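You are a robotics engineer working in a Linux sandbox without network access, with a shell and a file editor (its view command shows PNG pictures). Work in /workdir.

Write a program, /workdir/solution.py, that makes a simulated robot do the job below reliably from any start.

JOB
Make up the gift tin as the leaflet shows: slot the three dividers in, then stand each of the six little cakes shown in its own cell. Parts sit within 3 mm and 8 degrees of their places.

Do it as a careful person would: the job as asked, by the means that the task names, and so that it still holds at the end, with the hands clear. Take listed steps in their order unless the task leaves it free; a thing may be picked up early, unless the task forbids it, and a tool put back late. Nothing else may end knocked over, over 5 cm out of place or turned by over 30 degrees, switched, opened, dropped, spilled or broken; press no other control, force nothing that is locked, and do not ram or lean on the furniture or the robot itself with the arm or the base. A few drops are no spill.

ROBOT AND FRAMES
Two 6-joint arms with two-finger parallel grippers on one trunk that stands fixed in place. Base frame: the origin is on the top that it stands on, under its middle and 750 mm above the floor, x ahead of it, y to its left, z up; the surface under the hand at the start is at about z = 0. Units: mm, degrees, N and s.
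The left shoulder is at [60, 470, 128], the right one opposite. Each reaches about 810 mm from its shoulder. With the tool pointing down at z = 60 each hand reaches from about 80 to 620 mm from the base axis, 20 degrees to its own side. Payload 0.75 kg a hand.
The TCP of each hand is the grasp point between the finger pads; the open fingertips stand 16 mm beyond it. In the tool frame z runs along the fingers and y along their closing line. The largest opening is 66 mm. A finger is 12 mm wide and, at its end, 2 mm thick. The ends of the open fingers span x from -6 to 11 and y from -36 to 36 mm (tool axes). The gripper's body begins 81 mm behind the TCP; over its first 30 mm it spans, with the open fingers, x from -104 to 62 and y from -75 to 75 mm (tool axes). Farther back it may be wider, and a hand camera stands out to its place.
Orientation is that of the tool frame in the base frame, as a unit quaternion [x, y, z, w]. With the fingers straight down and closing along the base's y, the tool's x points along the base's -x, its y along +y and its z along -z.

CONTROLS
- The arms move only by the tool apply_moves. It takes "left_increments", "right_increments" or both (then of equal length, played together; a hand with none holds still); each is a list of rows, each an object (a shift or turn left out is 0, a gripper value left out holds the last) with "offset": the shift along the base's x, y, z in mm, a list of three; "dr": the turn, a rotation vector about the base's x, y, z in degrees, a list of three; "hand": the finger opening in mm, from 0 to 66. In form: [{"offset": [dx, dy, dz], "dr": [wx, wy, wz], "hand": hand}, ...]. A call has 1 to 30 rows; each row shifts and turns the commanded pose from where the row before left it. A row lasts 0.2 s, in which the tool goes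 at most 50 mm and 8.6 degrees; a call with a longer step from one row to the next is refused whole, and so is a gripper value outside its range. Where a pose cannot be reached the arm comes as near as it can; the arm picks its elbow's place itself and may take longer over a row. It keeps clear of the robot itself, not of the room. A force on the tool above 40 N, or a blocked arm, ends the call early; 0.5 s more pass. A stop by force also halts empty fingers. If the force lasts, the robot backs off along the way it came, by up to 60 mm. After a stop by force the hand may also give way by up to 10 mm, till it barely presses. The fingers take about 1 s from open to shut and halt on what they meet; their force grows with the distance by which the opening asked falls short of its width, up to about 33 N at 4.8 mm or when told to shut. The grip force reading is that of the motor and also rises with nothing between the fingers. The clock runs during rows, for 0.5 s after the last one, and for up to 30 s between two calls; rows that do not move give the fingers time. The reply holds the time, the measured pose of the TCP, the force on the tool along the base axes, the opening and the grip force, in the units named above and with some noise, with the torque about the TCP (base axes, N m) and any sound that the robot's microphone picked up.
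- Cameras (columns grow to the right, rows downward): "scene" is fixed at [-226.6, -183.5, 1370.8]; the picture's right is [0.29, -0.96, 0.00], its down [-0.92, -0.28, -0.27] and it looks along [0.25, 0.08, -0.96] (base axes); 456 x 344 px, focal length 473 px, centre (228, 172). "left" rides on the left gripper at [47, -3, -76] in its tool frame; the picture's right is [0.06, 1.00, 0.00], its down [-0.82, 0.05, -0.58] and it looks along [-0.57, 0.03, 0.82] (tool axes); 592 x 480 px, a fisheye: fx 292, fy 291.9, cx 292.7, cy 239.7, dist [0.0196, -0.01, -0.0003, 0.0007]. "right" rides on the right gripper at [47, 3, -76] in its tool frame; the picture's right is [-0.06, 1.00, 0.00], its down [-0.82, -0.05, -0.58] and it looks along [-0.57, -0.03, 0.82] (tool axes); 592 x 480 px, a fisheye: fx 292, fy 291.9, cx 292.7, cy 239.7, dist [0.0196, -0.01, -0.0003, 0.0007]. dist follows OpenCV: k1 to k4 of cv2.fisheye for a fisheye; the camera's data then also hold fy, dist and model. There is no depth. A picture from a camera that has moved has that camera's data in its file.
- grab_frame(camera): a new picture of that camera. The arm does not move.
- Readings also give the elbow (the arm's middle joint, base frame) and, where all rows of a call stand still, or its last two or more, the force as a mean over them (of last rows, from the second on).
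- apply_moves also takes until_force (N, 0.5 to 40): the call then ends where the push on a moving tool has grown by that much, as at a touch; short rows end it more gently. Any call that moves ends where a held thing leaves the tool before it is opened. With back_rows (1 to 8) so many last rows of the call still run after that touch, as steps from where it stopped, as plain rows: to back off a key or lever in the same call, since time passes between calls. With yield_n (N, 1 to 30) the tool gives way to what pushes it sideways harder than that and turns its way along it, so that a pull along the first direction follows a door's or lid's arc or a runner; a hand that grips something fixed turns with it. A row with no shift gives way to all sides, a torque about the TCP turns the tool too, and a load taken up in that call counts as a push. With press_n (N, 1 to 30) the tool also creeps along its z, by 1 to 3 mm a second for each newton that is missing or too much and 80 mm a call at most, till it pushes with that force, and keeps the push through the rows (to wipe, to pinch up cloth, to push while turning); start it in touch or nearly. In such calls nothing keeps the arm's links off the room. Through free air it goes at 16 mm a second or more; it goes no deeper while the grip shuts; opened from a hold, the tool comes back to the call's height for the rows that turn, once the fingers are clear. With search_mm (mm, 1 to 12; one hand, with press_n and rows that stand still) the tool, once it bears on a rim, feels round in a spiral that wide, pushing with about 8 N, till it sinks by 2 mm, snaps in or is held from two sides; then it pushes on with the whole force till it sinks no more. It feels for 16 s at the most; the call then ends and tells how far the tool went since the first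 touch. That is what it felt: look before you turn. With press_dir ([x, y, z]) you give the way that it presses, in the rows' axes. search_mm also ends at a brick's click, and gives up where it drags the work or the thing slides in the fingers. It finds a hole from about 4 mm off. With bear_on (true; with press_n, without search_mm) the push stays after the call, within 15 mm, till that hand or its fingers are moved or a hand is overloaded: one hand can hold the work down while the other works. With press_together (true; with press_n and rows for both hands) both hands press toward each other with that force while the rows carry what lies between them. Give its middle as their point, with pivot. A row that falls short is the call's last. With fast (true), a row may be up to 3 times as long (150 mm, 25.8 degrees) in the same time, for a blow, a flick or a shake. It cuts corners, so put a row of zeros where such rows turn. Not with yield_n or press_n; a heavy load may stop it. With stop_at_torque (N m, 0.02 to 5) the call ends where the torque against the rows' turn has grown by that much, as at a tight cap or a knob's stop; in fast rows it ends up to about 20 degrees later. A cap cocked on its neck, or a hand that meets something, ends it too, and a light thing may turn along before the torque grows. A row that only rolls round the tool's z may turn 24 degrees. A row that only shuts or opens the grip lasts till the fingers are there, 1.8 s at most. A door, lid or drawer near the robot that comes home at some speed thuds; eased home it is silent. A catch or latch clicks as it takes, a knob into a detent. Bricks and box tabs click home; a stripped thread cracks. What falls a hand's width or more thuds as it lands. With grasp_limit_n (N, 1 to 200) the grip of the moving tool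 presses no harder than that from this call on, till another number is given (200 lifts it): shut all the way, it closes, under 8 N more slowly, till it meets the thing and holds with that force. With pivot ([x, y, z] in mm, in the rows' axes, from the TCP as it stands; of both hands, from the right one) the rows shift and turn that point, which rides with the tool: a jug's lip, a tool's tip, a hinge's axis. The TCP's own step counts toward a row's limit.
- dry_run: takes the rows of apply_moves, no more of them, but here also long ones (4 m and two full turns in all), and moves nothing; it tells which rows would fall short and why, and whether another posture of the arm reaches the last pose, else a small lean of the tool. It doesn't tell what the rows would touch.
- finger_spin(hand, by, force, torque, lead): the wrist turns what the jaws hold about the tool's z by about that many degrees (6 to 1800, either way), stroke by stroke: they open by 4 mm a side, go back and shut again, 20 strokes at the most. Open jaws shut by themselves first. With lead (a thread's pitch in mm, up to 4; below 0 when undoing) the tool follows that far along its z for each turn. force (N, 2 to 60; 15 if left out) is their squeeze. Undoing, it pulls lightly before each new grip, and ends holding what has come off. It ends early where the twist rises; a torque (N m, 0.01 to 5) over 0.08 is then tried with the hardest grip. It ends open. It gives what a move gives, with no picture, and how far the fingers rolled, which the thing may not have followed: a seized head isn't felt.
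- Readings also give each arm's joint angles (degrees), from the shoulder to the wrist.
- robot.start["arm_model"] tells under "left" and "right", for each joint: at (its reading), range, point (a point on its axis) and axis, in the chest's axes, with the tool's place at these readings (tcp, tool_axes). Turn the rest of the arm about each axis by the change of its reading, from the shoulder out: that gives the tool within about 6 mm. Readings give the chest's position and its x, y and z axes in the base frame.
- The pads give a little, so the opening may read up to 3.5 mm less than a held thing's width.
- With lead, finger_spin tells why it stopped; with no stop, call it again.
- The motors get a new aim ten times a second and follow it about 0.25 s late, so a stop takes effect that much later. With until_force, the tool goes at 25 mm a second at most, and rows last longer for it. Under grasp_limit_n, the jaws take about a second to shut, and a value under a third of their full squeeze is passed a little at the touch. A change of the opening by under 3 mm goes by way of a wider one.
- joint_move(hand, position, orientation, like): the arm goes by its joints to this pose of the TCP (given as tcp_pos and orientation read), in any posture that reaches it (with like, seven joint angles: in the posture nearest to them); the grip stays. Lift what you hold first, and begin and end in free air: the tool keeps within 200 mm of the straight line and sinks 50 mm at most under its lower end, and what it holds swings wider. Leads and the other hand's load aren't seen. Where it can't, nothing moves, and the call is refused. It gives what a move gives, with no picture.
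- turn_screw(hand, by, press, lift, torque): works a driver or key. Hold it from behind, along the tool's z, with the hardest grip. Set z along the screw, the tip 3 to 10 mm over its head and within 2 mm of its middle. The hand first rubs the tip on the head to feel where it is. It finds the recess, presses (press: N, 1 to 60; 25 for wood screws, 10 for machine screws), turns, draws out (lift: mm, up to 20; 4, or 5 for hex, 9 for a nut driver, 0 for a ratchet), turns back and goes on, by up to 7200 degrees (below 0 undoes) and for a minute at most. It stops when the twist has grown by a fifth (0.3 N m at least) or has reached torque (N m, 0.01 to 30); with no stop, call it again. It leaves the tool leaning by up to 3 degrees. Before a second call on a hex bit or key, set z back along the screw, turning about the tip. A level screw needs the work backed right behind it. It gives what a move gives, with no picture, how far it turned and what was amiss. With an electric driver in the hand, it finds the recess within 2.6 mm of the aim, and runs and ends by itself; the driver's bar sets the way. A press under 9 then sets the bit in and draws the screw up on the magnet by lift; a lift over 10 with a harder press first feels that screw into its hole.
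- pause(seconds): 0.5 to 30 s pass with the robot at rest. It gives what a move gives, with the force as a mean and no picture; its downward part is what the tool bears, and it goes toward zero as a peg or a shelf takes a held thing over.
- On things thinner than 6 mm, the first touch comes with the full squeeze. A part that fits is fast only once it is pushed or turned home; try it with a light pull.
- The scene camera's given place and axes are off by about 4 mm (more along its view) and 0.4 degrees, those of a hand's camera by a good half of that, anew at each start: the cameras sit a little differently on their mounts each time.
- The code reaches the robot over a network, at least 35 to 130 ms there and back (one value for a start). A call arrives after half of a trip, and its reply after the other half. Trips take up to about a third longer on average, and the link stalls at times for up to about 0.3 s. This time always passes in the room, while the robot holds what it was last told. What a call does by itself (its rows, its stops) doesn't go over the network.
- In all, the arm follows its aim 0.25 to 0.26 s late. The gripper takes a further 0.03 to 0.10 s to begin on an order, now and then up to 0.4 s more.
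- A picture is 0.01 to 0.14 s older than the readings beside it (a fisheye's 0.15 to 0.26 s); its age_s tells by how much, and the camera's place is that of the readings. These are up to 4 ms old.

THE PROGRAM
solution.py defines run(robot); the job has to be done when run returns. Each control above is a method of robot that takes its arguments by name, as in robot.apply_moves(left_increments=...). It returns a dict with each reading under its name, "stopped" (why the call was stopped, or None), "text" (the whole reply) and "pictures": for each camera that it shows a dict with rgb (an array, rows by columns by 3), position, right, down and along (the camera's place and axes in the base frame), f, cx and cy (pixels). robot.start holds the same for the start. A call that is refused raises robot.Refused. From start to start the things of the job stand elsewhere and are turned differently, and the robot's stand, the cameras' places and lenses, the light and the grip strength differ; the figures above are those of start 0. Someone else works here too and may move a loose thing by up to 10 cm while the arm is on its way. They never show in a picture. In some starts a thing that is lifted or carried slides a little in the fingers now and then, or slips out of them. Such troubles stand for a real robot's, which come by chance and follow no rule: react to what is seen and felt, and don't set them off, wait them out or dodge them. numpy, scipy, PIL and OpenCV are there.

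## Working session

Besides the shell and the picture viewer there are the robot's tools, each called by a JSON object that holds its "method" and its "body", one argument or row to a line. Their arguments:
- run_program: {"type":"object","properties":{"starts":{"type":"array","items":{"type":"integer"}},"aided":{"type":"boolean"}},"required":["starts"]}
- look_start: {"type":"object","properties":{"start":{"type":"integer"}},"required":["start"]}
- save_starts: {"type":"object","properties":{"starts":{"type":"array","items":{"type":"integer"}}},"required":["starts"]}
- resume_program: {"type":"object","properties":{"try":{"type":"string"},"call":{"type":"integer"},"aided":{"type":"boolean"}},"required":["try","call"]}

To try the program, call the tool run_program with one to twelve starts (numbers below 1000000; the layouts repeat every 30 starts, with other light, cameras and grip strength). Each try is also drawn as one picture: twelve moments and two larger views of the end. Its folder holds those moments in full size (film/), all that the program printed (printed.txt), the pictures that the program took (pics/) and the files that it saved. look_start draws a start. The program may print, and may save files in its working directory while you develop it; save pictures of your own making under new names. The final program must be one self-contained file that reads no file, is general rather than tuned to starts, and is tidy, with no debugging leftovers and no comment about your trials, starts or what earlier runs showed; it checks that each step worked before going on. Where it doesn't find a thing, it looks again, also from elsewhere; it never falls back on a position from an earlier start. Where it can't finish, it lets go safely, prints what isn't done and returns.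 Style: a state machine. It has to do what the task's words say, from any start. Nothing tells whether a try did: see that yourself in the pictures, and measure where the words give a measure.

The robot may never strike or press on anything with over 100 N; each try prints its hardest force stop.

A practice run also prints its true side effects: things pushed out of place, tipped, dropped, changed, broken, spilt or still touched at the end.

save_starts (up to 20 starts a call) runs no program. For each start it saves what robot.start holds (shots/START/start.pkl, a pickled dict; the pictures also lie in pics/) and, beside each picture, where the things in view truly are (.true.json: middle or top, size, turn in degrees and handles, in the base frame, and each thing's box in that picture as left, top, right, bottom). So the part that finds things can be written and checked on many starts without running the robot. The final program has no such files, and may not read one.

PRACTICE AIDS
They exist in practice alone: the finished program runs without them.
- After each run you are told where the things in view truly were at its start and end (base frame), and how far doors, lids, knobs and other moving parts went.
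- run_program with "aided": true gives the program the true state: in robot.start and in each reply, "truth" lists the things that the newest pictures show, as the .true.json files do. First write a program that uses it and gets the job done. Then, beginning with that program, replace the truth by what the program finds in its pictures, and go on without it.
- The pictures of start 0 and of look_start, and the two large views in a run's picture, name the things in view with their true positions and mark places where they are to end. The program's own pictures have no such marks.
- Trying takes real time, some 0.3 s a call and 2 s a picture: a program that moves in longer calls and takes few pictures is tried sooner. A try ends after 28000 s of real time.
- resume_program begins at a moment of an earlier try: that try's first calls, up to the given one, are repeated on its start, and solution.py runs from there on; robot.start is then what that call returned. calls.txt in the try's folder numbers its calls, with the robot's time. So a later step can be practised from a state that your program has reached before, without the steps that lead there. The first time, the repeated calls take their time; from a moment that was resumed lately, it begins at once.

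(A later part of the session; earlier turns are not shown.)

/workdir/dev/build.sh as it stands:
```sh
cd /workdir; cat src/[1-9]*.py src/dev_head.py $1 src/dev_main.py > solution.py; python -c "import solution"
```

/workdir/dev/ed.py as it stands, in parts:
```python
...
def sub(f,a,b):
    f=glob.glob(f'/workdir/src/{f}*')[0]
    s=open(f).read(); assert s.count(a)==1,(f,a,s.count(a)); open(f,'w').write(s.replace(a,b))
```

```bash
cd /workdir && cat src/60_moves.py && cat dev/t_corner.py && cat dev/ed.py
```

```text
# ---------------------------------------------------------------- planning moves

# grip is the tool's pose in the part's frame. The part is carried or dragged from source to goal, the best of
# the (cost, pose) pairs in goals. These are in the tin's frame if in_tin.
Plan = namedtuple("Plan", "arm grip opening source goal goals in_tin dragged")

HOVER = 32.0  # how far back along the fingers the hand stops before and after a grip


def hovering(tool, distance=HOVER):
    return tool @ Pose(-Z * distance)


def shortest_way(costs):
    """The legs from stop 0 to stop 1; a leg that costs nothing is closed."""
    before = dijkstra(costs, indices=0, return_predecessors=True)[1]
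    way = [1]
    while before[way[0]] >= 0:
        way.insert(0, before[way[0]])
    return list(zip(way, way[1:]))


class Planner:
    """Chooses routes, viewpoints and grips that keep the arms clear of the scene."""

    def __init__(self, scene):
        self.scene = scene
        self.failed_grips = []  # tool poses

    @staticmethod
    def room(arm, q, opening, solids):
        """The least gap around the hand, less an allowance for its less well known parts.

        The robot itself also keeps the hand off the stand and the arm's base, going by its readings.
        """
        tool, tips = arm.pose_at(q), finger_skin(opening)
        fingers, hand = map(arm.linkage.tool(q).to_world, (tips, HAND_SKIN))
        if arm.held:
            tips = np.vstack([tips, arm.grip.to_local(arm.held.points)])
        return min(clearance(solids, tool.to_world(tips)), clearance(solids, tool.to_world(HAND_SKIN)) - 4,
                   clearance(solids, arm.forearm(q).to_world(FOREARM_SKIN)) - 15, clearance(STAND, fingers) - 10,
                   clearance(KEEP_OUT, np.vstack([fingers, hand]) - arm.linkage.shoulder * (1, 1, 0)))

    def obstacles(self, arm):
        return self.scene.solids(arm.held) + self.scene.other(arm).solids()

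    def route(self, arm, goal):
        """Postures that lead to a tool pose, with more room the farther they are from its ends; None if there are none."""
        solids, here = self.obstacles(arm), arm.pose
        start, end = arm.joints, arm.solve(goal)
        ends = [(pose.p, self.room(arm, q, arm.opening, solids)) for pose, q in ((here, start), (goal, end))]

        def raised(pose, height, inward):
            shift = Z * max(height - pose.p[2], 0) + unit(arm.linkage.shoulder - pose.p) * (inward, inward, 0)
            return np.clip(arm.solve(pose.shifted(shift)), *arm.linkage.limits.T)

        def free(q, wanted):
            needed = min(wanted, *(room + 0.2 * math.dist(place, arm.pose_at(q).p) for place, room in ends))
            return self.room(arm, q, arm.opening, solids) > needed - 2

        @functools.cache
        def leg(a, b, wanted):
            path = list(np.linspace(stops[a], stops[b], int(rows[a, b]) + 2)[1:])
            return path if all(free(q, wanted) for q in path) else None

        halfway = here.nudged(goal.step_from(here) / 2)
        stops = [start, end, arm.solve(arm.home)] + [np.r_[q[0], -6, 95, 0, 80, q[5]] for q in (start, end)]
        stops += itertools.starmap(raised, itertools.product((here, halfway, goal), (0, 90, 170), (0, 70, 140, -70)))
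        places = [arm.linkage.tool(q).p for q in stops]
        rows = np.maximum(cdist(places, places) / 28, cdist(stops, stops, "chebyshev") / 7)
        for wanted in (20, 10):
            usable = [free(q, wanted) for q in stops]
            costs = (rows + 2) * np.outer(usable, usable)
            while legs := shortest_way(costs):
                blocked = next((pair for pair in legs if not leg(*pair, wanted)), None)
                if not blocked:
                    return sum((leg(*pair, wanted) for pair in legs), [])
                costs[blocked] = 0
        return None

    def travel(self, arm, goal):
        path = self.route(arm, goal)
        if path is None:
            raise Trouble(f"no free way for the {arm.side} arm")
        arm.follow(path)

    def park(self, arm):
        if np.linalg.norm(arm.home.step_from(arm.pose)) > 30:
            self.travel(arm, arm.home)

    def aim(self, arm, points, distance, dislike, but=None):
        """Bring a hand's camera to where it sees the points; dislike rates the direction from them to it."""
        middle = points.mean(0)
        solids = self.obstacles(arm)
        screens = self.scene.screens(but) + self.scene.other(arm).solids()
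        here, options = arm.joints, []
        for yaw, lean, off_axis, farther in itertools.product(range(0, 360, 15), (25, 10, -5, -20, -35, -50), (8, 22), (1, 1.3)):
            axes = pointing_down(middle, yaw, lean).R
            back = -axes @ turn(Y * -off_axis)[:, 2]
            tool = Pose(middle + back * distance * farther - axes @ arm.mount.p, axes)
            q = arm.linkage.joints(tool)
            if arm.linkage.margin(q) > 4:
                framed = arm.last_view.shows(arm.last_view.pixels((tool @ arm.mount).to_local(points)))
                options.append((dislike(back) + 10 * (1 - framed.mean()) + 2 * farther + np.abs(q - here).max() / 200, tool))

        @functools.cache
        def hindrance(tool):
            if self.room(arm, arm.solve(tool), arm.opening, solids) < 25:
                return math.inf
            return 10 * hidden(screens, (tool @ arm.mount).p, points).mean()

        for _ in range(6):
            cost, tool = cheapest(options, hindrance)
            path = tool and self.route(arm, tool)
            trace(' aim', arm.side, middle, float(cost), tool, bool(path))
            if path:
                arm.follow(path)
                return True
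            options = [option for option in options if tool and math.dist(option[1].p, tool.p) > 50]
        return False

    def strain(self, arm, tool, opening, solids):
        """How cramped a hand is when it takes or leaves a part in this tool pose."""
        between_tips = TIP + np.linspace(-Y, Y, 25) * opening / 2
        room = clearance(solids, tool.to_world(np.vstack([between_tips, finger_skin(opening)])))
        if room < 0.5:
            return math.inf
        postures = [arm.solve(pose) for pose in (tool, hovering(tool), tool.shifted(Z * 40))]
        margin = min(map(arm.linkage.margin, postures))
        room = min(room, *(self.room(arm, q, opening, solids) for q in postures)) if margin > 0 else 0
        posture = 2 * ramp(margin, 15, 0) + 3 * arm.linkage.stretch(postures[0]) + np.abs(postures[0][[3, 5]]).sum() / 200
        failures = sum(np.linalg.norm(tool.step_from(failed)) < 18 for failed in self.failed_grips)
        return 8 / room + posture + 3 * failures if room > 0.5 else math.inf

    def strains(self, part):
        """The same for one part in the present scene, as a function that remembers its answers."""
        solids, known = self.scene.solids(part), {}

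        def strain(arm, tool, gape):
            key = arm.side, gape, *np.round(tool.p / 2), *np.round(30 * tool.R.ravel())
            if key not in known:
                known[key] = self.strain(arm, tool, part.width + gape, solids)
            return known[key]

        return strain

    def choose(self, part, goals, in_tin, dragged=False):
        """The easiest Plan that takes the part to one of goals(grip), which are (cost, pose) pairs."""
        strain = self.strains(part)
        gapes = [(0.7 * k, gape) for k, gape in enumerate(part.handling.gapes)]
        least, best = math.inf, None
        grips = part.pinches() if dragged else part.grips()
        for (cost, grip), arm in itertools.product(sorted(grips, key=first), self.scene.arms):
            taking, gape = cheapest(gapes, lambda gape: strain(arm, part.pose @ grip, gape), least - cost)
            cost += taking
            if cost < least:
                plan = Plan(arm, grip, part.width + gape, part.pose, None, goals(grip), in_tin, dragged)
                putting, plan = self.choose_goal(part, plan, strain, least - cost)
                if cost + putting < least:
                    least, best = cost + putting, plan
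        trace(' choose', part.name, float(least))
        return best

    def choose_goal(self, part, plan, strain, limit=math.inf):
        """The cost of the easiest of a plan's goals, and the plan with that goal."""
        frame = self.scene.tin if plan.in_tin else Pose()
        cost, goal = cheapest(plan.goals, lambda goal: strain(plan.arm, frame @ goal @ plan.grip, part.handling.release), limit)
        return cost, plan._replace(goal=goal or plan.goal)

    def into(self, part, place):
        return self.choose(part, lambda grip: [(0, place.spun(angle)) for angle in part.spins], in_tin=True)

    def off_the_walls(self, cake):
        """A plan that drags a cake to the middle of the cell that it has fallen into."""
        here = self.scene.tin.inverse() @ cake.pose
        way = min(((cell.p - here.p) * (1, 1, 0) for cell in CELLS), key=np.linalg.norm)
        if np.abs(way).max() > CELL / 2:
            return None
        return self.choose(cake, lambda grip: [(0, here.shifted(way))], in_tin=True, dragged=True)

    def free_spots(self, cake):
        """A few roomy spots on the board or the table, well off the board's edge, each with its cost."""
        scene, spots = self.scene, []
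        things = scene.screens(cake) + list(scene.clips.values())
        for x, y in itertools.product(range(-260, 101, 20), range(-300, 301, 20)):
            inside = min(BOARD_HALF[0] - abs(x), BOARD_HALF[1] - abs(y))
            spot = scene.board.to_world((x, y, BOARD_TOP * (inside > 0)))
            room = clearance(things, spot[None] + Z * CAKE_MIDDLE, 80)
            way, onward = math.dist(spot, cake.pose.p), math.dist(spot, scene.tin.p)
            beside_tin = TIN_BASE.carried_by(scene.tin).distance(spot) > 0
            if abs(inside) >= 30 and room > 38 and beside_tin and spot[0] > 30 and (way > 60 or cake.pose.tilt > 5):
                spots.append((100 / room + 0.5 * (inside < 0) + (way + 2 * onward) / 500, spot))
        chosen = []
        for cost, spot in sorted(spots, key=first):
            if all(math.dist(spot, other) > 70 for _, other in chosen):
                chosen.append((cost, spot))
        return chosen[:5]

    def aside(self, cake):
        """A plan that stands a cake on a free spot, or else lays it where a hand can come at it from its top."""
        strain = self.strains(cake)

        def righting(spot, yaw):
            tools = [pointing_down(spot + Z * CAKE_MIDDLE, yaw + about, lean) for about, lean in ((180, -55), (0, 35))]
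            return min(strain(arm, tool @ Pose(-cake.HELD_AT), 18) for arm in self.scene.arms for tool in tools)

        def held_level(grip):
            for lean in cake.LEANS:
                pose = Pose(R=pointing_down((0, 0, 0), 0, lean).R @ grip.R.T)
                yield pose.shifted(-Z * pose.to_world(cake.points)[:, 2].min())

        def standing(grip):
            return [(cost + pose.tilt / 6, place @ pose)
                    for pose in held_level(grip) if pose.tilt < 28 for cost, place in places]

        def lying(grip):
            return [(cost + 20 * (pose.tilt > 125), place.spun(-heading(pose.R[:, 2])) @ pose) for pose in held_level(grip)
                    if abs(pose.tilt - cake.pose.tilt) < 8 or abs(pose.tilt - 100) < 12 for cost, place in beds]

        places = [(cost, Pose(spot).spun(yaw)) for cost, spot in self.free_spots(cake) for yaw in range(0, 360, 30)]
        beds = [(cost + 2 * righting(place.p, heading(place.R[:, 0])), place) for cost, place in places]
        return self.choose(cake, standing, in_tin=False) or self.choose(cake, lying, in_tin=False)


exec(open("/workdir/dev/lib.py").read())
import io
rng=np.random.default_rng(0)
for i in range(14):
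    sc=true_scene((2,5,12)[i%3]);pl=Planner(sc);n=ORDER[(1,0,2,4)[i%4]];c=sc.by[n];c.handled=True
    tilt=(0,103)[i>3];off=np.r_[rng.choice([-1,1],2)*(11.3,rng.choice([11.3,8])),0]
    c.pose=sc.tin@CELLS[i%6].shifted(off).spun(rng.uniform(0,360))@Pose(R=turn(Y*tilt))
    t=time.process_time();_DEV['out']=io.StringIO()
    P=tilt<5 and pl.into(c,c.place) or pl.aside(c);t1=time.process_time()-t
    P=P or pl.off_the_walls(c)
    if P: T=c.pose@P.grip;print(n[:5],tilt,off[:2],'drag' if P.dragged else 'carry',P.opening,'tip z %.1f'%T.to_world(TIP)[2],'aside %.0f'%(T.to_local(c.pose.p)-TIP)[0],_DEV['out'].getvalue().split()[-1],'%.0f+%.0fs'%(t1,time.process_time()-t-t1))
    else: print(n,tilt,off,None)
import glob
def sub(f,a,b):
    f=glob.glob(f'/workdir/src/{f}*')[0]
    s=open(f).read(); assert s.count(a)==1,(f,a,s.count(a)); open(f,'w').write(s.replace(a,b))
```

```bash
cd /workdir && cat src/70_job.py
```

```text
# ---------------------------------------------------------------- the job

class State(Enum):
    PREPARE = auto()
    SURVEY = auto()
    READ_LEAFLET = auto()
    NEXT_PART = auto()
    FIND = auto()
    CHECK_FIT = auto()
    CHOOSE_GRIP = auto()
    PICK = auto()
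    DRAG = auto()
    CARRY = auto()
    SLOT_IN = auto()
    SET_DOWN = auto()
    RELEASE = auto()
    FINAL_CHECK = auto()
    RECOVER = auto()
    FIND_TIN = auto()
    GIVE_UP = auto()
    FINISH = auto()
    DONE = auto()


def from_slant(angle):
    """Rates the direction to a camera by how far it is from so many degrees off the vertical."""
    return lambda back: abs(angle_between(back, Z) - angle) / 10


def from_direction(direction):
    return lambda back: angle_between(back, np.array(direction, float)) / 15


class Job:
    """The state machine. Each state is the method of its name and returns the next state."""

    PATIENCE = 18  # tries and troubles with one part

    def __init__(self, robot):
        self.robot = robot
        self.scene = Scene(robot)
        self.planner = Planner(self.scene)
        self.order = list(self.scene.dividers)
        self.part = self.plan = None
        self.efforts = Counter()
        self.checked = False

    def run(self):
        state = State.PREPARE
        while state is not State.DONE:
            trace('STATE', state.name, self.part and self.part.name)
            try:
                state = getattr(self, state.name.lower())()
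            except (Trouble, self.robot.Refused) as trouble:
                print(f"{state.name.lower()}: {trouble}")
                trace('TROUBLE', trouble)
                state = self.after(state, trouble)
        undone = [part.name for part in self.order if not part.placed] + ["the cakes"] * (len(self.order) == 3)
        print("Not done: " + ", ".join(undone) if undone else "The gift tin is made up.")

    def after(self, state, trouble):
        self.efforts[self.part] += getattr(trouble, "weight", 1)
        if state in (State.PICK, State.DRAG, State.CARRY):
            self.planner.failed_grips.append(self.plan.source @ self.plan.grip)
        if state in (State.GIVE_UP, State.FINISH):
            return State.FINISH if state is State.GIVE_UP else State.DONE
        if self.efforts[self.part] > self.PATIENCE:
            return State.GIVE_UP
        if self.part is None:
            return State.PREPARE
        return State.FIND_TIN if isinstance(trouble, TinMoved) else State.RECOVER

    # ---- getting to know the table

    def prepare(self):
        for arm in self.scene.arms:
            arm.line(arm.home, 40)
            if not arm.find_mount(arm.photograph()):
                raise Trouble(f"the {arm.side} camera does not see its fingers")
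            arm.mask_gripper(arm.last_view)
        return State.SURVEY

    def survey(self):
        scene = self.scene
        overview = scene.overview()
        if not (scene.find_board(overview) and scene.find_tin(overview)):
            raise Trouble("the board and the tin are not in sight")
        trace('BOARD', scene.board)
        views = []
        for arm in scene.arms:
            side = np.sign(arm.home.p[1])
            self.planner.travel(arm, pointing_down(scene.board.to_world((0, side * 200, 200)), -side * 70, 15))
            views += scene.look(arm)
            arm.gain = views[-1].gain
            self.planner.travel(arm, pointing_down(scene.board.to_world((0, side * 120, 190)), -side * 80))
            views += scene.look(arm)
            if self.planner.aim(arm, ring(STAND_RADIUS + 10, 20, 12), 280, from_direction((1, side, 1.5))):
                views += scene.look(arm)
            self.planner.park(arm)
        scene.find_stand(views)
        scene.locate_loose(views)
        return State.READ_LEAFLET

    def read_leaflet(self):
        scene, views = self.scene, []
        for y in (40, -100, 180):
            foot = scene.board.to_world(np.linspace((170, y - 260, 0), (170, y + 260, 0), 15))
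            views += self.look_at(foot, 260, from_direction((-1, 0, 1)))
            scene.find_leaflet(views)
            if scene.leaflet:
                panel = (scene.leaflet @ PANEL).to_world([cell.p * (1, 1, 0) for cell in CELLS])
                views += self.look_at(panel, 200, from_direction((-1, 0, 0.7)))
                cakes = scene.read_panel(views[-1])
                if cakes:
                    for cake, cell in zip(cakes, CELLS):
                        cake.place = cell
                    self.order += cakes
                    return State.NEXT_PART
        raise Trouble("the leaflet can't be read")

    def look_at(self, points, distance, dislike, but=None):
        """A picture by the nearer hand if it can get there, else by the other one, as a list."""
        for arm in self.scene.arms_by_nearness(points.mean(0)):
            self.planner.park(self.scene.other(arm))
            if self.planner.aim(arm, points, distance, dislike, but):
                return self.scene.look(arm)
        return []

    # ---- one part after the other

    def next_part(self):
        for self.part in self.order:
            if not self.part.placed:
                return State.FIND
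        return State.FINISH if self.checked else State.FINAL_CHECK

    def find(self):
        """Look closely at the part; if it isn't there, search the table outward from where it was."""
        scene, part = self.scene, self.part
        last_seen = (part.pose or scene.board).p
        spots = scene.board.to_world(lattice((-300, -150, 20), range(-340, 341, 170), [20]).reshape(-1, 3))
        spots = sorted([last_seen, *spots[spots[:, 0] > -60]], key=lambda spot: math.dist(spot, last_seen))
        in_vain = []
        while not (part.pose and self.inspect(part, in_vain)):
            if not spots:
                raise Lost(f"the {part.name} is nowhere to be seen")
            scene.locate_loose(self.look_at(spots.pop(0) + ring(110, 0, 12), 270, from_slant(10), part))
        return State.CHECK_FIT

    def inspect(self, part, in_vain):
        """Measure a part in two close pictures from different sides, a cake in its cell in one from above.

        Pictures that fail to show it are added to in_vain, and their sides are shunned from then on.
        """
        scene, views = self.scene, []

        def slant():
            if isinstance(part, Divider):
                return 45
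            return 0 if scene.misfit(part) < 6 and part.pose.tilt < 1 and not in_vain else 25

        def dislike(back):
            alike = sum(ramp(angle_between(back, view.camera.p - part.pose.p), 45, 0) for view in views + in_vain)
            return 6 * alike + from_slant(slant())(back) + 3 * abs(back @ part.pose.R[:, 0]) * isinstance(part, Divider)

        for _ in range(4):
            aimed_at = part.pose.p
            views += self.look_at(part.pose.to_world(part.body.skin(40)), 180, dislike, part)
            seen = scene.locate(part, views)
            if not part.pose:
                break
            if math.dist(part.pose.p, aimed_at) > 20:
                del views[:-1]
            elif seen and len(views) >= (2 if slant() else 1):
                scene.locate_loose(views, but=part)
                return True
        part.pose = None
        in_vain += views[-1:]
        return False

    def check_fit(self):
        trace('MISFIT', self.part.name, self.scene.misfit(self.part), (self.scene.tin @ self.part.place).inverse() @ self.part.pose)
        handling = self.part.handling
        self.part.placed = self.scene.misfit(self.part) < (handling.fair_fit if self.checked else handling.good_fit)
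        if self.part.placed:
            return State.NEXT_PART
        self.efforts[self.part] += 1
        return State.CHOOSE_GRIP if self.efforts[self.part] <= self.PATIENCE else State.GIVE_UP

    def choose_grip(self):
        scene, part = self.scene, self.part
        if isinstance(part, Divider):
            scene.clips.setdefault(part, Solid(part.pose.shifted(-Z * part.pose.p[2]), (part.length / 2, 7, 18)))
            self.plan = self.planner.into(part, part.place)
            if not self.plan and part is scene.dividers[1]:
                self.plan = self.planner.into(part, scene.dividers[2].place)  # the other arm takes it on from there
        else:
            self.plan = (part.pose.tilt < 5 and self.planner.into(part, part.place)
                         or self.planner.aside(part) or self.planner.off_the_walls(part))
        if not self.plan:
            raise Trouble(f"there is no way to take the {part.name}")
        trace('PLAN', self.plan.arm.side, part.pose @ self.plan.grip, self.plan.opening, self.goal @ self.plan.grip, self.goal)
        return State.PICK

    @property
    def goal(self):
        return self.scene.tin @ self.plan.goal if self.plan.in_tin else self.plan.goal

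    def pick(self):
        scene, part, (arm, grip, opening, source, *_) = self.scene, self.part, self.plan
        self.planner.park(scene.other(arm))
        arm.open_to(opening)
        self.planner.travel(arm, hovering(part.pose @ grip, HOVER + 15))
        for _ in range(3):
            arm.settle(hovering(part.pose @ grip), 1.5)
            if not scene.track(part, scene.look(arm)) or np.linalg.norm(part.pose.step_from(source)) > 10:
                raise Trouble(f"the {part.name} is no longer where it was")
            if math.dist(hovering(part.pose @ grip).p, arm.pose.p) < 3:
                break
        self.checked, part.handled = False, True
        arm.settle(part.pose @ grip, 1.2, 6)
        arm.shut(part.handling.force)
        trace('GRIP', arm.opening, arm.readings[arm.side + '_grip_force'], (part.pose @ grip).step_from(arm.pose))
        if arm.opening > part.width + 5:
            raise Trouble(f"the fingers met something beside the {part.name}")
        offset = arm.pose.to_local(part.pose.p)
        arm.held, arm.grip = part, Pose((offset[0], grip.inverse().p[1], offset[2]), grip.R.T).inverse()
        return State.DRAG if self.plan.dragged else State.CARRY

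    def drag(self):
        """Ease a cake off the floor on the way, or the tin would come along."""
        arm = self.plan.arm
        if arm.opening < 8:
            raise Trouble(f"the fingers missed the {self.part.name}")
        self.scene.tin_doubt += spread(5, 5, 2)
        start, way = arm.pose, (self.goal.p - arm.load.p) * (1, 1, 0)
        for shift in (0.3 * way + Z * 4, way + Z * 3):
            arm.line(start.shifted(shift), 2, touching=True)
        return State.RELEASE

    def holds(self, arm):
        """A divider may be too thin to be felt; then it has to be seen."""
        return arm.opening > self.part.handling.felt or isinstance(self.part, Divider) and self.scene.measure_hold(arm)

    def check_hold(self, *arms):
        self.scene.measure_hold(*arms)
        if not self.holds(arms[0]):
            raise Trouble(f"the {self.part.name} is not in the fingers")

    def carry(self):
        arm, part = self.plan.arm, self.part
        arm.line(arm.pose.shifted(Z * max(50 - arm.load.to_world(part.points)[:, 2].min(), 0)), 8)
        if not self.holds(arm):
            raise Trouble(f"the {part.name} did not come along")
        self.planner.travel(arm, Pose((*self.goal.p[:2], 68), self.goal.R) @ arm.grip)
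        return State.SLOT_IN if isinstance(part, Divider) else State.SET_DOWN

    def watch(self, pose):
        """Have the free hand watch the held divider at this pose from the side. Returns the arms that see it."""
        arm, part = self.plan.arm, self.part
        other = self.scene.other(arm)
        part.pose = arm.load
        watching = self.planner.aim(other, pose.to_world(part.body.skin(40)), 220,
                                    lambda back: from_slant(50)(back) + 5 * (1 - abs(back @ pose.R[:, 1])), part)
        return (arm, other) if watching else (arm,)

    def align(self, arms, offset, tolerance):
        """Bring the held part to its goal, moved by offset, by sight."""
        arm = arms[0]
        for attempt in range(5):
            grip = arm.grip
            arm.settle(self.goal @ offset @ grip)
            self.check_hold(*arms)
            trace('ALIGN', self.part.misfit(self.goal @ offset), Pose().step_from(self.part.pose.inverse() @ self.goal @ offset))
            if self.part.misfit(self.goal @ offset) < tolerance + 0.2 * attempt:
                return
            if attempt:  # half a correction, or the hand may swing to and fro
                arm.grip = grip.nudged(arm.grip.step_from(grip) / 2)
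        raise Trouble(f"the {self.part.name} could not be lined up")

    def slot_in(self):
        """Dip one end into the tin, ease it against the wall there, then lower the other end and push home."""
        arm, part = self.plan.arm, self.part

        def stage(along, height, dip):
            return Pose((along, 0, height), turn(Y * math.degrees(dip / part.length)))

        def go(*where):
            arm.line(self.goal @ stage(*where) @ arm.grip, 2, touching=where[1] < 20)
            trace(' stage', *where, Pose().step_from(arm.load.inverse() @ self.goal @ stage(*where)))
            return self.goal.to_local(arm.load.p)[0]

        arms = self.watch(self.goal @ stage(0, 33, 0))
        self.check_hold(*arms)
        self.align(arms, stage(-1.5, 33, 7), 1.3)
        along = go(-1.5, 24, 7)
        for _ in range(4):
            if along < 0.2:
                along = go(0.7, 24, 7)
        go(max(along + 0.3, 0.7), 15, 0)
        self.scene.tin_doubt += spread(1, 1, 0.5)
        self.check_hold(*arms)
        dipped = self.goal @ stage(0, min(part.pose.p[2] - self.goal.p[2], 15), 0)
        trace('DIPPED', part.misfit(dipped), Pose().step_from(part.pose.inverse() @ self.goal))
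        if part.misfit(dipped) > 5:
            raise Trouble(f"the {part.name} caught on the tin")
        go(0, -2, 0)
        return State.RELEASE

    def set_down(self):
        """Lower the part till it stands; lift it a little and try again while it comes down beside its goal."""
        arm = self.plan.arm
        self.check_hold(arm)
        arm.settle(self.goal.shifted(Z * 32) @ arm.grip, 1.5)
        if self.plan.in_tin:
            self.align([arm], Pose(Z * 6), 2)
        for tolerance in (0.9, 1.1, 1.3, 1.5, 1.5):
            arm.settle(self.goal.shifted(Z * 4) @ arm.grip, 1.2)
            for depth in (1, 2, 3):
                if arm.load.p[2] > self.goal.p[2] + 0.4:
                    arm.line(self.goal.shifted(-Z * depth) @ arm.grip, 2, touching=True)
            judged = self.plan.in_tin and self.scene.measure_hold(arm, standing_at=self.goal.p[2])
            trace('SEATED', arm.load.step_from(self.goal), self.part.misfit(self.goal))
            if not judged or self.part.misfit(self.goal) < tolerance:
                break
        return State.RELEASE

    def release(self):
        arm, part = self.plan.arm, self.part
        arm.open_to(part.width + part.handling.release + 12 * (not self.plan.in_tin))
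        arm.held = None
        part.pose = self.goal
        self.withdraw(arm)
        return State.FIND

    def withdraw(self, arm):
        """Back an empty hand out along its fingers, and open it once it is clear."""
        if arm.pose.to_world(TIP)[2] < 55:
            back = hovering(arm.pose)
            arm.line(back.shifted(Z * max(55 - back.to_world(TIP)[2], 0)), 6)
            self.scene.tin_doubt += spread(1, 1, 0.5)
        arm.open_to(OPEN)

    def final_check(self):
        """Look at the whole tin from above; what seems to have moved is looked at closely once more."""
        scene = self.scene
        views = self.look_at(scene.tin.to_world([cell.p for cell in CELLS]), 260, from_slant(0))
        for part in self.order:
            part.placed = scene.locate(part, views) and scene.misfit(part) < part.handling.fair_fit
            trace('FINAL', part.name, part.pose and scene.misfit(part))
            part.pose = part.pose or scene.tin @ part.place
        self.checked = True
        return State.NEXT_PART

    # ---- when something has gone wrong, and the end

    def recover(self):
        self.scene.tin_doubt += spread(4, 4, 2)
        for arm in self.scene.arms:
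            arm.send([STILL] * 3)  # fingers that have lost their load take a moment to shut
            if clearance(STAND, arm.reading.to_world(finger_skin(arm.opening))) < 12:  # the robot allows no other way
                arm.line(arm.pose.shifted(6 * (unit(arm.pose.p * (1, 1, 0)) + Z)), touching=True)
            if arm.held and not self.plan.dragged and self.holds(arm):
                self.planner.failed_grips.append(self.goal @ self.plan.grip)
                _, self.plan = self.planner.choose_goal(self.part, self.plan, self.planner.strains(self.part))
                return State.CARRY
            self.empty(arm)
        return State.FIND

    def empty(self, arm):
        if arm.held:
            arm.held.pose = Pose((*arm.load.p[:2], 25), arm.load.R)
        arm.held = None
        if arm.opening < OPEN - 3:
            arm.open_to(max(arm.opening + 4, self.part.width + self.part.handling.release))
            self.withdraw(arm)

    def find_tin(self):
        scene = self.scene
        for arm in scene.arms:
            arm.line(arm.pose.shifted(Z * max(90 - arm.pose.p[2], 0)))
            self.planner.park(arm)
        scene.tin_doubt = spread(10, 10, 5)
        scene.find_tin(scene.overview())
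        self.look_at(scene.tin.to_world(TIN_EDGES[0].points[::8]), 260, from_slant(25))
        return State.RECOVER

    def give_up(self):
        """Put a part that is still held back where it was taken."""
        if self.plan and self.plan.arm.held:
            self.plan = self.plan._replace(goal=self.plan.source, in_tin=False)
            self.carry()
            self.set_down()
            self.release()
        return State.FINISH

    def finish(self):
        for arm in self.scene.arms:
            self.empty(arm)
            if self.scene.tin:
                self.planner.park(arm)
        return State.DONE


def run(robot):
    Job(robot).run()
```

```bash
cd /workdir && cat src/30_arm.py src/dev_fault.py src/dev_head.py src/dev_main.py
```

```text
# ---------------------------------------------------------------- the arms

OPEN = 66.0
STILL = {"offset": [0, 0, 0]}
TIP = np.array([3.1, 0.0, 16.0])  # middle between the fingertips, tool frame

# Corners of one finger in the tool frame; y counts from the face of its tip.
FINGER_BLADE = np.array([(8, 0, 16), (8, 2, 16), (-1.8, 0, 16), (-1.8, 2, 16),
                         (20, 6, -42), (20, 27, -42), (-23, 6, -42), (-23, 27, -42)])
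FINGER_ROOT = np.array([(x, y, z) for x, z in ((28, -40), (34, -52), (-23, -42), (-31, -68), (10, -80))
                        for y in (6, 29)])
FINGER_LINES = [((8.7, 3.5, 12.4), (14.82, 16.82, -18.2), (1, 0.5, 1)),
                ((6, -0.1, 16), (0, -0.1, 16), (0, -1, 0)),
                ((-3.46, 0.33, 11.4), (-17.73, 4.32, -27.7), (0, -1, 0))]

# Finger rail, small camera, large camera and wrist.
HAND = [Solid(Pose(centre), half) for centre, half in (((0, 0, -96), (34, 75, 15)), ((47, 0, -86), (15, 16, 14)),
                                                       ((-75, 0, -121), (36, 25, 26)), ((0, 0, -170), (36, 36, 60)))]
FOREARM = Solid(Pose((0, 0, 150)), (32, 32, 175))
HAND_SKIN, FOREARM_SKIN = np.vstack([solid.skin(18) for solid in HAND]), FOREARM.skin(35)


class Trouble(Exception):
    """A step did not work. The heavier that weighs, the less often it is tried again."""

    weight = 1


class Blocked(Trouble):
    weight = 6


class Lost(Trouble):
    weight = 10


class TinMoved(Trouble):
    pass


def on_finger(points, opening, side):
    return (np.asarray(points, float) + Y * opening / 2) * (1, side, 1)


@functools.cache
def finger_skin(opening):
    blade = np.linspace(FINGER_BLADE[:4], FINGER_BLADE[4:], 15)
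    outside = (blade[:, 1] + blade[:, 3]) / 2
    finger = np.vstack([blade.reshape(-1, 3), outside, FINGER_ROOT])
    return np.vstack([on_finger(finger, opening, side) for side in (-1, 1)])


class Linkage:
    """Kinematics of one arm: waist, shoulder, elbow, forearm roll, wrist bend, wrist roll."""

    def __init__(self, model, chest):
        points = np.array(model["point"], float)
        self.sense = np.sign(model["axis"][0][2])
        self.shoulder = points[1] + chest
        upper_arm = points[3] - points[1]
        self.upper = np.linalg.norm(upper_arm)
        self.fore = np.linalg.norm(points[5] - points[3])
        self.hand = np.linalg.norm(model["tcp"] - points[5])
        outward = turn(Z * self.sense * model["at"][0])[:, 0]
        self.kink = np.degrees(np.arctan2(upper_arm @ outward, upper_arm[2])) - model["at"][1]
        self.limits = np.delete(np.array(model["range"], float), 2, 0) + (6, -6)
        self.limits[2, 0] = self.kink + 17  # short of a stretched elbow
        self.limits[4, 0] = 14  # short of a straight wrist

    def chain(self, q):
        """Points on the six joints, their axes, and the tool's pose."""
        waist = turn(Z * self.sense * q[0])
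        elbow = self.shoulder + waist @ turn(Y * (q[1] + self.kink))[:, 2] * self.upper
        forearm = waist @ turn(Y * (q[1] + q[2])) @ turn(Z * self.sense * q[3])
        wrist = elbow + forearm[:, 2] * self.fore
        tool = forearm @ turn(Y * q[4]) @ turn(Z * self.sense * q[5])
        points = np.array([self.shoulder, self.shoulder, elbow, wrist, wrist, wrist])
        axes = np.array([self.sense * Z, waist[:, 1], waist[:, 1], self.sense * forearm[:, 2], forearm[:, 1],
                         self.sense * tool[:, 2]])
        return points, axes, Pose(wrist + tool[:, 2] * self.hand, tool)

    def tool(self, q):
        return self.chain(q)[2]

    def jacobian(self, q):
        points, axes, tool = self.chain(q)
        return np.c_[np.radians(np.cross(axes, tool.p - points)), axes].T

    def droop(self, q):
        """How far the hand's weight pulls each joint off its command."""
        points, axes, tool = self.chain(q)
        levers = (axes * np.cross(tool.to_world((-10, 0, -125)) - points, Z)).sum(1)
        return levers * (0, 0.0024, 0.0012, 0.01, 0.011, 0)

    def joints(self, pose):
        wrist = pose.p - self.hand * pose.R[:, 2] - self.shoulder
        span = np.linalg.norm(wrist)

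        def corner(near, far):
            return np.degrees(np.arccos(np.clip((near ** 2 + span ** 2 - far ** 2) / (2 * near * span), -1, 1)))

        shoulder = angle_between(wrist, Z) - corner(self.upper, self.fore) - self.kink
        forearm = angle_between(wrist, Z) + corner(self.fore, self.upper)
        rest = (turn(Z * heading(wrist)) @ turn(Y * forearm)).T @ pose.R
        return np.array([self.sense * heading(wrist), shoulder, forearm - shoulder, self.sense * heading(rest[:, 2]),
                         angle_between(rest[:, 2], Z), self.sense * heading((-rest[2, 0], rest[2, 1]))])

    def margin(self, q):
        """Degrees left to the nearest joint limit."""
        return min((q - self.limits[:, 0]).min(), (self.limits[:, 1] - q).min())

    def stretch(self, q):
        """From 0 for a bent arm to 1 for a stretched one, which is hard to place finely."""
        return ramp(q[2] - self.kink, 60, 20) ** 2


class Calibration:
    """Gaussian process over the joint angles for the true tool pose less the one that is read."""

    JOINT_OFFSET = np.array([1.5, 1.2, 1.5, 3.5, 3.5, 5.0]) ** 2
    JOINT_WAVE = 0.35 ** 2
    CONSTANT = np.array([7, 7, 1, 0.15, 0.15, 0.6]) ** 2
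    REGIONAL = np.array([1.2, 1.2, 1.0, 0.2, 0.2, 0.2]) ** 2
    LOCAL = np.array([0.35, 0.35, 0.3, 0.08, 0.08, 0.08]) ** 2

    def __init__(self, linkage):
        self.linkage = linkage
        self.joints, self.jacobians = np.zeros((0, 6)), np.zeros((0, 6, 6))
        self.information, self.pulls = [], []
        self.weights, self.precision = np.zeros(0), np.zeros((0, 0))

    def kernel(self, q, jacobian, others, jacobians):
        apart = (others - q) ** 2
        by_joint = self.JOINT_OFFSET + self.JOINT_WAVE * np.exp(-apart / (2 * 45 ** 2))
        distance = apart @ np.array([1, 1, 0.4, 0.2, 0.2, 0.05])[:, None]
        direct = (self.CONSTANT + self.REGIONAL * np.exp(-distance / (2 * 20 ** 2))
                  + self.LOCAL * np.exp(-np.sqrt(distance) / 2))
        blocks = (jacobian * by_joint[:, None]) @ jacobians.transpose(0, 2, 1) + direct[:, None] * np.eye(6)
        return blocks.transpose(1, 0, 2).reshape(6, -1)

    def error(self, q):
        return self.kernel(q, self.linkage.jacobian(q), self.joints, self.jacobians) @ self.weights

    def doubt(self, q):
        jacobian = self.linkage.jacobian(q)
        shared = self.kernel(q, jacobian, self.joints, self.jacobians)
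        return (self.kernel(q, jacobian, q[None], jacobian[None]) - shared @ self.precision @ shared.T
                + np.diag(self.LOCAL))

    def learn(self, q, information, pull):
        self.joints = np.r_[self.joints, [q]]
        self.jacobians = np.r_[self.jacobians, [self.linkage.jacobian(q)]]
        self.information.append(information)
        self.pulls.append(pull)
        gram = np.vstack([self.kernel(*seen, self.joints, self.jacobians) for seen in zip(self.joints, self.jacobians)])
        gram += np.diag(np.tile(self.LOCAL / 6, len(self.joints)))
        information = linalg.block_diag(*self.information)
        solved = np.linalg.solve(np.eye(len(gram)) + information @ gram, np.c_[np.concatenate(self.pulls), information])
        self.weights, self.precision = solved[:, 0], solved[:, 1:]


class Lag:
    """Kalman filter for how far each joint rests behind its command: an offset, plus or minus friction."""

    FRICTION = np.array([0.33, 0.63, 0.46, 0.11, 0.09, 0.28])

    def __init__(self):
        self.state = np.r_[np.zeros(6), self.FRICTION]
        self.covariance = spread(*np.ones(6), *self.FRICTION / 8)

    def expected(self, direction):
        return self.state[:6] + self.state[6:] * direction

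    def learn(self, travel, lag, jacobian):
        drift = 0.015 + 0.015 * np.abs(travel).max()
        self.covariance += spread(*np.full(6, drift), *self.FRICTION * drift / 40)
        moved, strain = np.abs(travel) > 0.13, lag - self.state[:6]
        stuck = ~moved & (np.abs(strain) > self.state[6:] - 0.05)
        direction, telling = np.sign(np.where(moved, travel, strain)), moved | stuck
        rows = np.c_[np.eye(6), np.diag(direction)][telling]
        inverse = np.linalg.inv(jacobian)[telling]
        noise = 0.24 ** 2 * inverse @ inverse.T + 0.06 ** 2 * np.eye(len(rows))
        gain = self.covariance @ rows.T @ np.linalg.inv(rows @ self.covariance @ rows.T + noise)
        self.state += gain @ ((lag + 0.05 * stuck * direction)[telling] - rows @ self.state)
        self.state[6:] = np.clip(self.state[6:], 0.6 * self.FRICTION, 1.5 * self.FRICTION)
        self.covariance -= gain @ rows @ self.covariance


class Arm:
    """One arm with its gripper and camera. Poses are true ones, not readings."""

    def __init__(self, robot, side, readings):
        self.robot, self.side, self.readings = robot, side, readings
        self.linkage = Linkage(robot.start["arm_model"][side], np.array(robot.start["chest position"]))
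        self.calibration = Calibration(self.linkage)
        self.home = pointing_down(self.linkage.shoulder * (1, 0.93, 0) + (230, 0, 180))
        self.mount = self.reading.inverse() @ camera_pose(robot.start["pictures"][side])
        self.gain = None
        self.last_view = None
        self.held = self.grip = None  # the part in the fingers, and the tool's pose in that part's frame
        self.restart()

    def restart(self):
        self.lag = Lag()
        self.command = self.linkage.tool(self.joints + self.linkage.droop(self.joints))

    @property
    def joints(self):
        """The joint readings, sharpened by the less coarsely rounded reading of the tool."""
        q = np.delete(self.readings[self.side + "_joint angles"], 2)
        tool = Pose(self.readings[self.side + "_tcp_pos"],
                    Rotation.from_quat(self.readings[self.side + "_orientation"]).as_matrix())
        jacobian = self.linkage.jacobian(q)
        miss = tool.step_from(self.linkage.tool(q))
        return q + np.linalg.solve(jacobian.T @ jacobian + 2 * np.eye(6), jacobian.T @ miss)

    @property
    def reading(self):
        return self.linkage.tool(self.joints)

    @property
    def opening(self):
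        return max(self.readings[self.side + "_gripper_width"], 0)

    @property
    def pose(self):
        return self.pose_at(self.joints)

    @property
    def load(self):
        """The pose of the held part."""
        return self.pose @ self.grip.inverse()

    def pose_at(self, q):
        return self.linkage.tool(q).nudged(self.calibration.error(q))

    def solve(self, pose):
        """Joint readings at which the tool truly has this pose."""
        q = self.linkage.joints(pose)
        for _ in range(2):
            q = self.linkage.joints(pose.nudged(-self.calibration.error(q)))
        return q

    def forearm(self, q):
        elbow, wrist = self.linkage.chain(q)[0][2:4]
        return facing(elbow, wrist - elbow)

    def solids(self):
        fingers = [Solid(Pose((0, 0, z)), (x, self.opening / 2 + y, half))
                   for z, half, x, y in ((6, 10, 11, 10), (-17, 13, 18, 22), (-56, 26, 34, 30))]
        tool = self.pose
        return [solid.carried_by(tool) for solid in fingers + HAND] + [FOREARM.carried_by(self.forearm(self.joints))]

    def send(self, rows, **options):
        reply = self.robot.apply_moves(**{self.side + "_increments": rows}, **options)
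        self.readings.update(reply)
        if reply["stopped"] or "out of reach" in reply["text"]:
            self.restart()
            why = reply["stopped"] or "it can go no farther"
            raise (Blocked if "force" in why or "blocked" in why else Trouble)(f"{self.side} arm: {why}")

    def rows_to(self, q, direction):
        """Rows that command each joint ahead of a posture by its lag when it goes in this direction."""
        target = self.linkage.tool(q + self.linkage.droop(q) + self.lag.expected(direction))
        step, self.command = target.step_from(self.command), target
        count = int(max(np.linalg.norm(step[:3]) / 48, np.linalg.norm(step[3:]) / 8.4)) + 1
        return [{"offset": (step[:3] / count).tolist(), "dr": (step[3:] / count).tolist()}] * count

    def follow(self, path, touching=False):
        """Go through joint postures, one a row. At the end the joints are eased, or they would creep on."""
        path = np.array([self.joints, *path])
        rows, direction = [], np.zeros(6)
        for k, q in enumerate(path[1:], 1):
            travel = path[min(k + 2, len(path) - 1)] - path[max(k - 3, 0)]
            direction = np.where(np.abs(travel) > 0.04, np.sign(travel), direction)
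            rows += self.rows_to(q, direction)
        pulled_to = self.linkage.joints(self.command)
        rows += [STILL, STILL] + self.rows_to(path[-1], 0)
        for start in range(0, len(rows), 30):
            self.send(rows[start:start + 30])
        q = self.joints
        if not touching and np.abs(q - path[-1]).max() < 4:
            travel = np.ptp(path, axis=0) * direction if len(path) > 5 else q - path[0]
            self.lag.learn(travel, pulled_to - self.linkage.droop(q) - q, self.linkage.jacobian(q))

    def line(self, goal, pace=10.0, touching=False):
        """Straight move at so many mm a row."""
        start = self.pose
        step = goal.step_from(start)
        count = int(max(np.linalg.norm(step[:3]), 3 * np.linalg.norm(step[3:])) / pace) + 1
        path = [self.solve(start.nudged(step * (k + 1) / count)) for k in range(count)]
        if min(map(self.linkage.margin, path)) < min(-5, self.linkage.margin(self.joints) - 1):
            raise Trouble(f"out of the {self.side} arm's reach")
        self.follow(path, touching)

    def settle(self, goal, tolerance=0.8, pace=10.0):
        """Go to a pose, and again as long as the sticking joints leave the tool beside it."""
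        for _ in range(8):
            self.line(goal, pace)
            if self.pose.p[2] > goal.p[2] + 12:
                raise Blocked(f"the {self.side} hand does not come down")
            if np.linalg.norm(goal.step_from(self.pose) * (1, 1, 0.5, 0.5, 0.5, 1)) < tolerance:
                return
            tolerance *= 1.1

    def open_to(self, opening):
        self.send([{"hand": float(min(opening, OPEN))}, STILL])

    def shut(self, force):
        self.send([{"hand": 0.0}, STILL], grasp_limit_n=force)

    def photograph(self):
        view = View(self.robot.grab_frame(camera=self.side)["pictures"][self.side], self.gain)
        view.camera = self.pose @ self.mount
        self.last_view = view
        return view

    def mask_gripper(self, view):
        rows, columns = np.indices(view.usable.shape)
        view.usable[np.hypot(columns - view.centre[0], rows - view.centre[1]) > 1.02 * view.focal[0]] = 0
        view.usable[-40:] = 0
        for part, side in itertools.product((FINGER_BLADE, FINGER_ROOT), (-1, 1)):
            corners = view.pixels(self.mount.to_local(on_finger(part, self.opening, side)))
            outline = cv2.convexHull(corners.round().astype(np.int32))
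            cv2.fillConvexPoly(view.usable, outline, 0)
            cv2.polylines(view.usable, [outline], True, 0, 7)

    def find_mount(self, view):
        """Learn from the fingers' outline how the camera sits on the gripper."""
        lines = [(on_finger(start, self.opening, side), on_finger(end, self.opening, side), on_finger(out, 0, side))
                 for start, end, out in FINGER_LINES for side in (-1, 1)]
        edges = [straight_edges(lines, finger_edge, 1.5)]
        match = match_edges([Sighting(view, lambda eye: edges, lambda x: self.mount.nudged(x).inverse())],
                            spread(2, 2, 3, 0.15, 0.15, 0.15), (20, 10, 5, 3))
        if match.share > 0.6:
            self.mount = self.mount.nudged(match.x)
        return match.share > 0.6


_set_down = Job.set_down
_dropped = set()
def _faulty_set_down(s):
    arm = s.plan.arm
    if s.plan.in_tin and s.part.name not in _dropped:
        _dropped.add(s.part.name)
        rng = np.random.default_rng(int(abs(arm.pose.p[0] * 1000)))
        off = np.r_[rng.uniform(-38, 38, 2), 0]; way = turn(Z * rng.uniform(0, 360))[:, 0] * rng.uniform(0, 22)
        arm.line(arm.pose.shifted(off - 3 * way), 20)
        trace('INJECT', s.part.name, off, way)
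        row = {'offset': way.tolist()}
        try: arm.send([row, row, dict(row, hand=44), row])
        except Trouble: pass
        arm.restart()
        try: arm.line(arm.pose.shifted(Z * 10))
        except Trouble: pass
        arm.shut(4)
        raise Trouble('injected drop')
    return _set_down(s)
Job.set_down = _faulty_set_down
import pickle as _pickle, time as _time, traceback as _tb
np.set_printoptions(precision=2, suppress=True, linewidth=260)
_DEV = dict(calls=[], views={}, out=None, robot=None, truth={}, now={}, pics=0, snaps=[])
cv2.setNumThreads(1)
def _fmt(x):
    if isinstance(x, (float, np.floating)): return '%.2f' % x
    if isinstance(x, Pose): return '<%.1f %.1f %.1f y%.1f t%.1f>' % (*x.p, heading(x.R[:, 0]), x.tilt)
    if isinstance(x, np.ndarray): return '[' + ' '.join(('%.1f' if x.dtype.kind == 'f' else '%d') % v for v in x.ravel()) + ']'
    return str(x)
def trace(*a):
    n = _DEV['robot'].n if _DEV['robot'] else 0
    line = '[%d p%d] ' % (n, _DEV['pics']) + ' '.join(map(_fmt, a))
    if _DEV['out']: _DEV['out'].write(line + '\n'); _DEV['out'].flush()
_vinit = View.__init__
def _view_init(s, picture, gain=None):
    _vinit(s, picture, gain); s.index = picture.get('index')
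    _keep(s)
def _keep(v):
    if v.index is not None: _DEV['views'][v.index] = (v.camera.p, v.camera.R, np.packbits(v.usable), v.gain)
View.__init__ = _view_init
_look = Scene.look
def _scene_look(s, *arms):
    views = _look(s, *arms)
    pr = lambda p: p and (p.p, p.R)
    for arm, v in zip(arms, views):
        _keep(v)
        _DEV['snaps'].append((v.index, dict(board=pr(s.board), tin=pr(s.tin), leaflet=pr(s.leaflet), stand=pr(s.stand), tool=pr(v.camera @ arm.mount.inverse()), opening=arm.opening,
                                            held=arm.held and arm.held.name, grip=pr(arm.grip), parts=[(pr(p.pose), p.placed) for p in s.dividers + s.cakes],
                                            screens=[(pr(x.pose), x.half, x.round) for x in v.screens])))
    return views
Scene.look = _scene_look
class _Rec:
    def __init__(s, robot):
        s._r = robot; s.start = {k: v for k, v in robot.start.items() if k != 'truth'}; s.Refused = robot.Refused; s.n = 0
        _DEV['calls'].append(('start', {}, s._slim(robot.start)))
    def _slim(s, r):
        r = dict(r)
        if r.get('pictures'): r['pictures'] = {c: {k: v for k, v in p.items() if k != 'rgb'} for c, p in r['pictures'].items()}
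        return r
    def __getattr__(s, name):
        if name.startswith('_'): raise AttributeError(name)
        def f(**k):
            s.n += 1
            try:
                r = getattr(s._r, name)(**k)
            except s.Refused as e:
                _DEV['calls'].append((name, k, str(e))); trace('REFUSED', e); raise
            if name == 'grab_frame':
                _DEV['pics'] += 1; r['pictures'][k['camera']]['index'] = _DEV['pics']
            _DEV['calls'].append((name, k, s._slim(r)))
            extra = [l for l in r.get('text', '').split('\n') if not l.startswith(('left_', 'right_', 'time_s', 'chest', 'taken')) and 'joints allow' not in l and l.strip()]
            if extra: trace('TEXT', ' | '.join(extra)[:500])
            for t in r.get('truth') or []:
                if 'size' in t and name == 'grab_frame':
                    key = (t['name'], tuple(t['centre']), t['yaw'], t['tilt'])
                    if key not in _DEV['truth']:
                        _DEV['truth'][key] = 1; trace('   TRUE', t['name'], np.array(t['centre'], int), int(t['yaw']), t['tilt'])
            return {k: v for k, v in r.items() if k != 'truth'}
        return f
def _dev_run(robot, body, save=True):
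    _DEV['out'] = _DEV['out'] or open('trace.txt', 'w'); rec = _DEV['robot'] = _Rec(robot)
    for t in robot.start.get('truth') or []:
        if 'size' in t: _DEV['truth'][(t['name'], tuple(t['centre']), t['yaw'], t['tilt'])] = 1
    trace({k: v for k, v in __import__('os').environ.items() if 'THREADS' in k})
    t0, c0 = _time.time(), _time.process_time()
    try:
        body(rec)
    except Exception:
        trace(_tb.format_exc()); print(_tb.format_exc()[-900:])
    finally:
        trace('real', _time.time() - t0, 'cpu', _time.process_time() - c0, 'MB', __import__('resource').getrusage(0).ru_maxrss // 1024)
        views = _DEV['views']
        if save: _pickle.dump((_DEV['calls'], views), open('calls.pkl', 'wb')); _pickle.dump(dict(_DEV['snaps']), open('snaps.pkl', 'wb'))
_run = run
def run(robot): _dev_run(robot, _run)
```

```bash
cd /workdir/dev && cat > e.py <<'E'
from ed import sub
sub('45','yield rise + abs(aside) / 3 + skew / 12,','yield 2.5 * rise + abs(aside) / 3 + skew / 12,')
E
python e.py && cd .. && sh dev/build.sh && time python dev/t_corner.py
```

```text
choco 0 [11.3  8. ] drag 39 tip z 29.5 aside 5 31.05 3+3s
pink  0 [-11.3 -11.3] drag 35 tip z 31.5 aside 9 34.87 4+4s
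green 0 [11.3  8. ] drag 39 tip z 31.5 aside -5 32.38 3+3s
raspb 0 [11.3  8. ] drag 39 tip z 31.5 aside -5 32.12 4+4s
choco 103 [-11.3   8. ] drag 39 tip z 31.5 aside 5 35.69 3+6s
pink  103 [-11.3  11.3] drag 35 tip z 31.5 aside -9 35.54 4+3s
green 103 [ 11.3 -11.3] drag 39 tip z 31.5 aside -9 37.05 3+4s
raspb 103 [ 11.3 -11.3] drag 39 tip z 31.5 aside -9 36.59 2+4s
choco 103 [-11.3 -11.3] drag 39 tip z 31.5 aside 9 36.69 3+4s
pink  103 [-11.3   8. ] drag 35 tip z 27.5 aside 5 25.50 3+5s
green 103 [ 11.3 -11.3] drag 39 tip z 31.5 aside 9 43.94 3+7s
raspb 103 [11.3 -8. ] drag 39 tip z 31.5 aside 5 33.17 2+3s
choco 103 [11.3  8. ] drag 39 tip z 29.5 aside -5 34.02 3+4s
pink  103 [-11.3   8. ] drag 35 tip z 27.5 aside 5 31.86 3+5s
real	1m41.977s
user	1m42.071s
sys	0m0.060s
```

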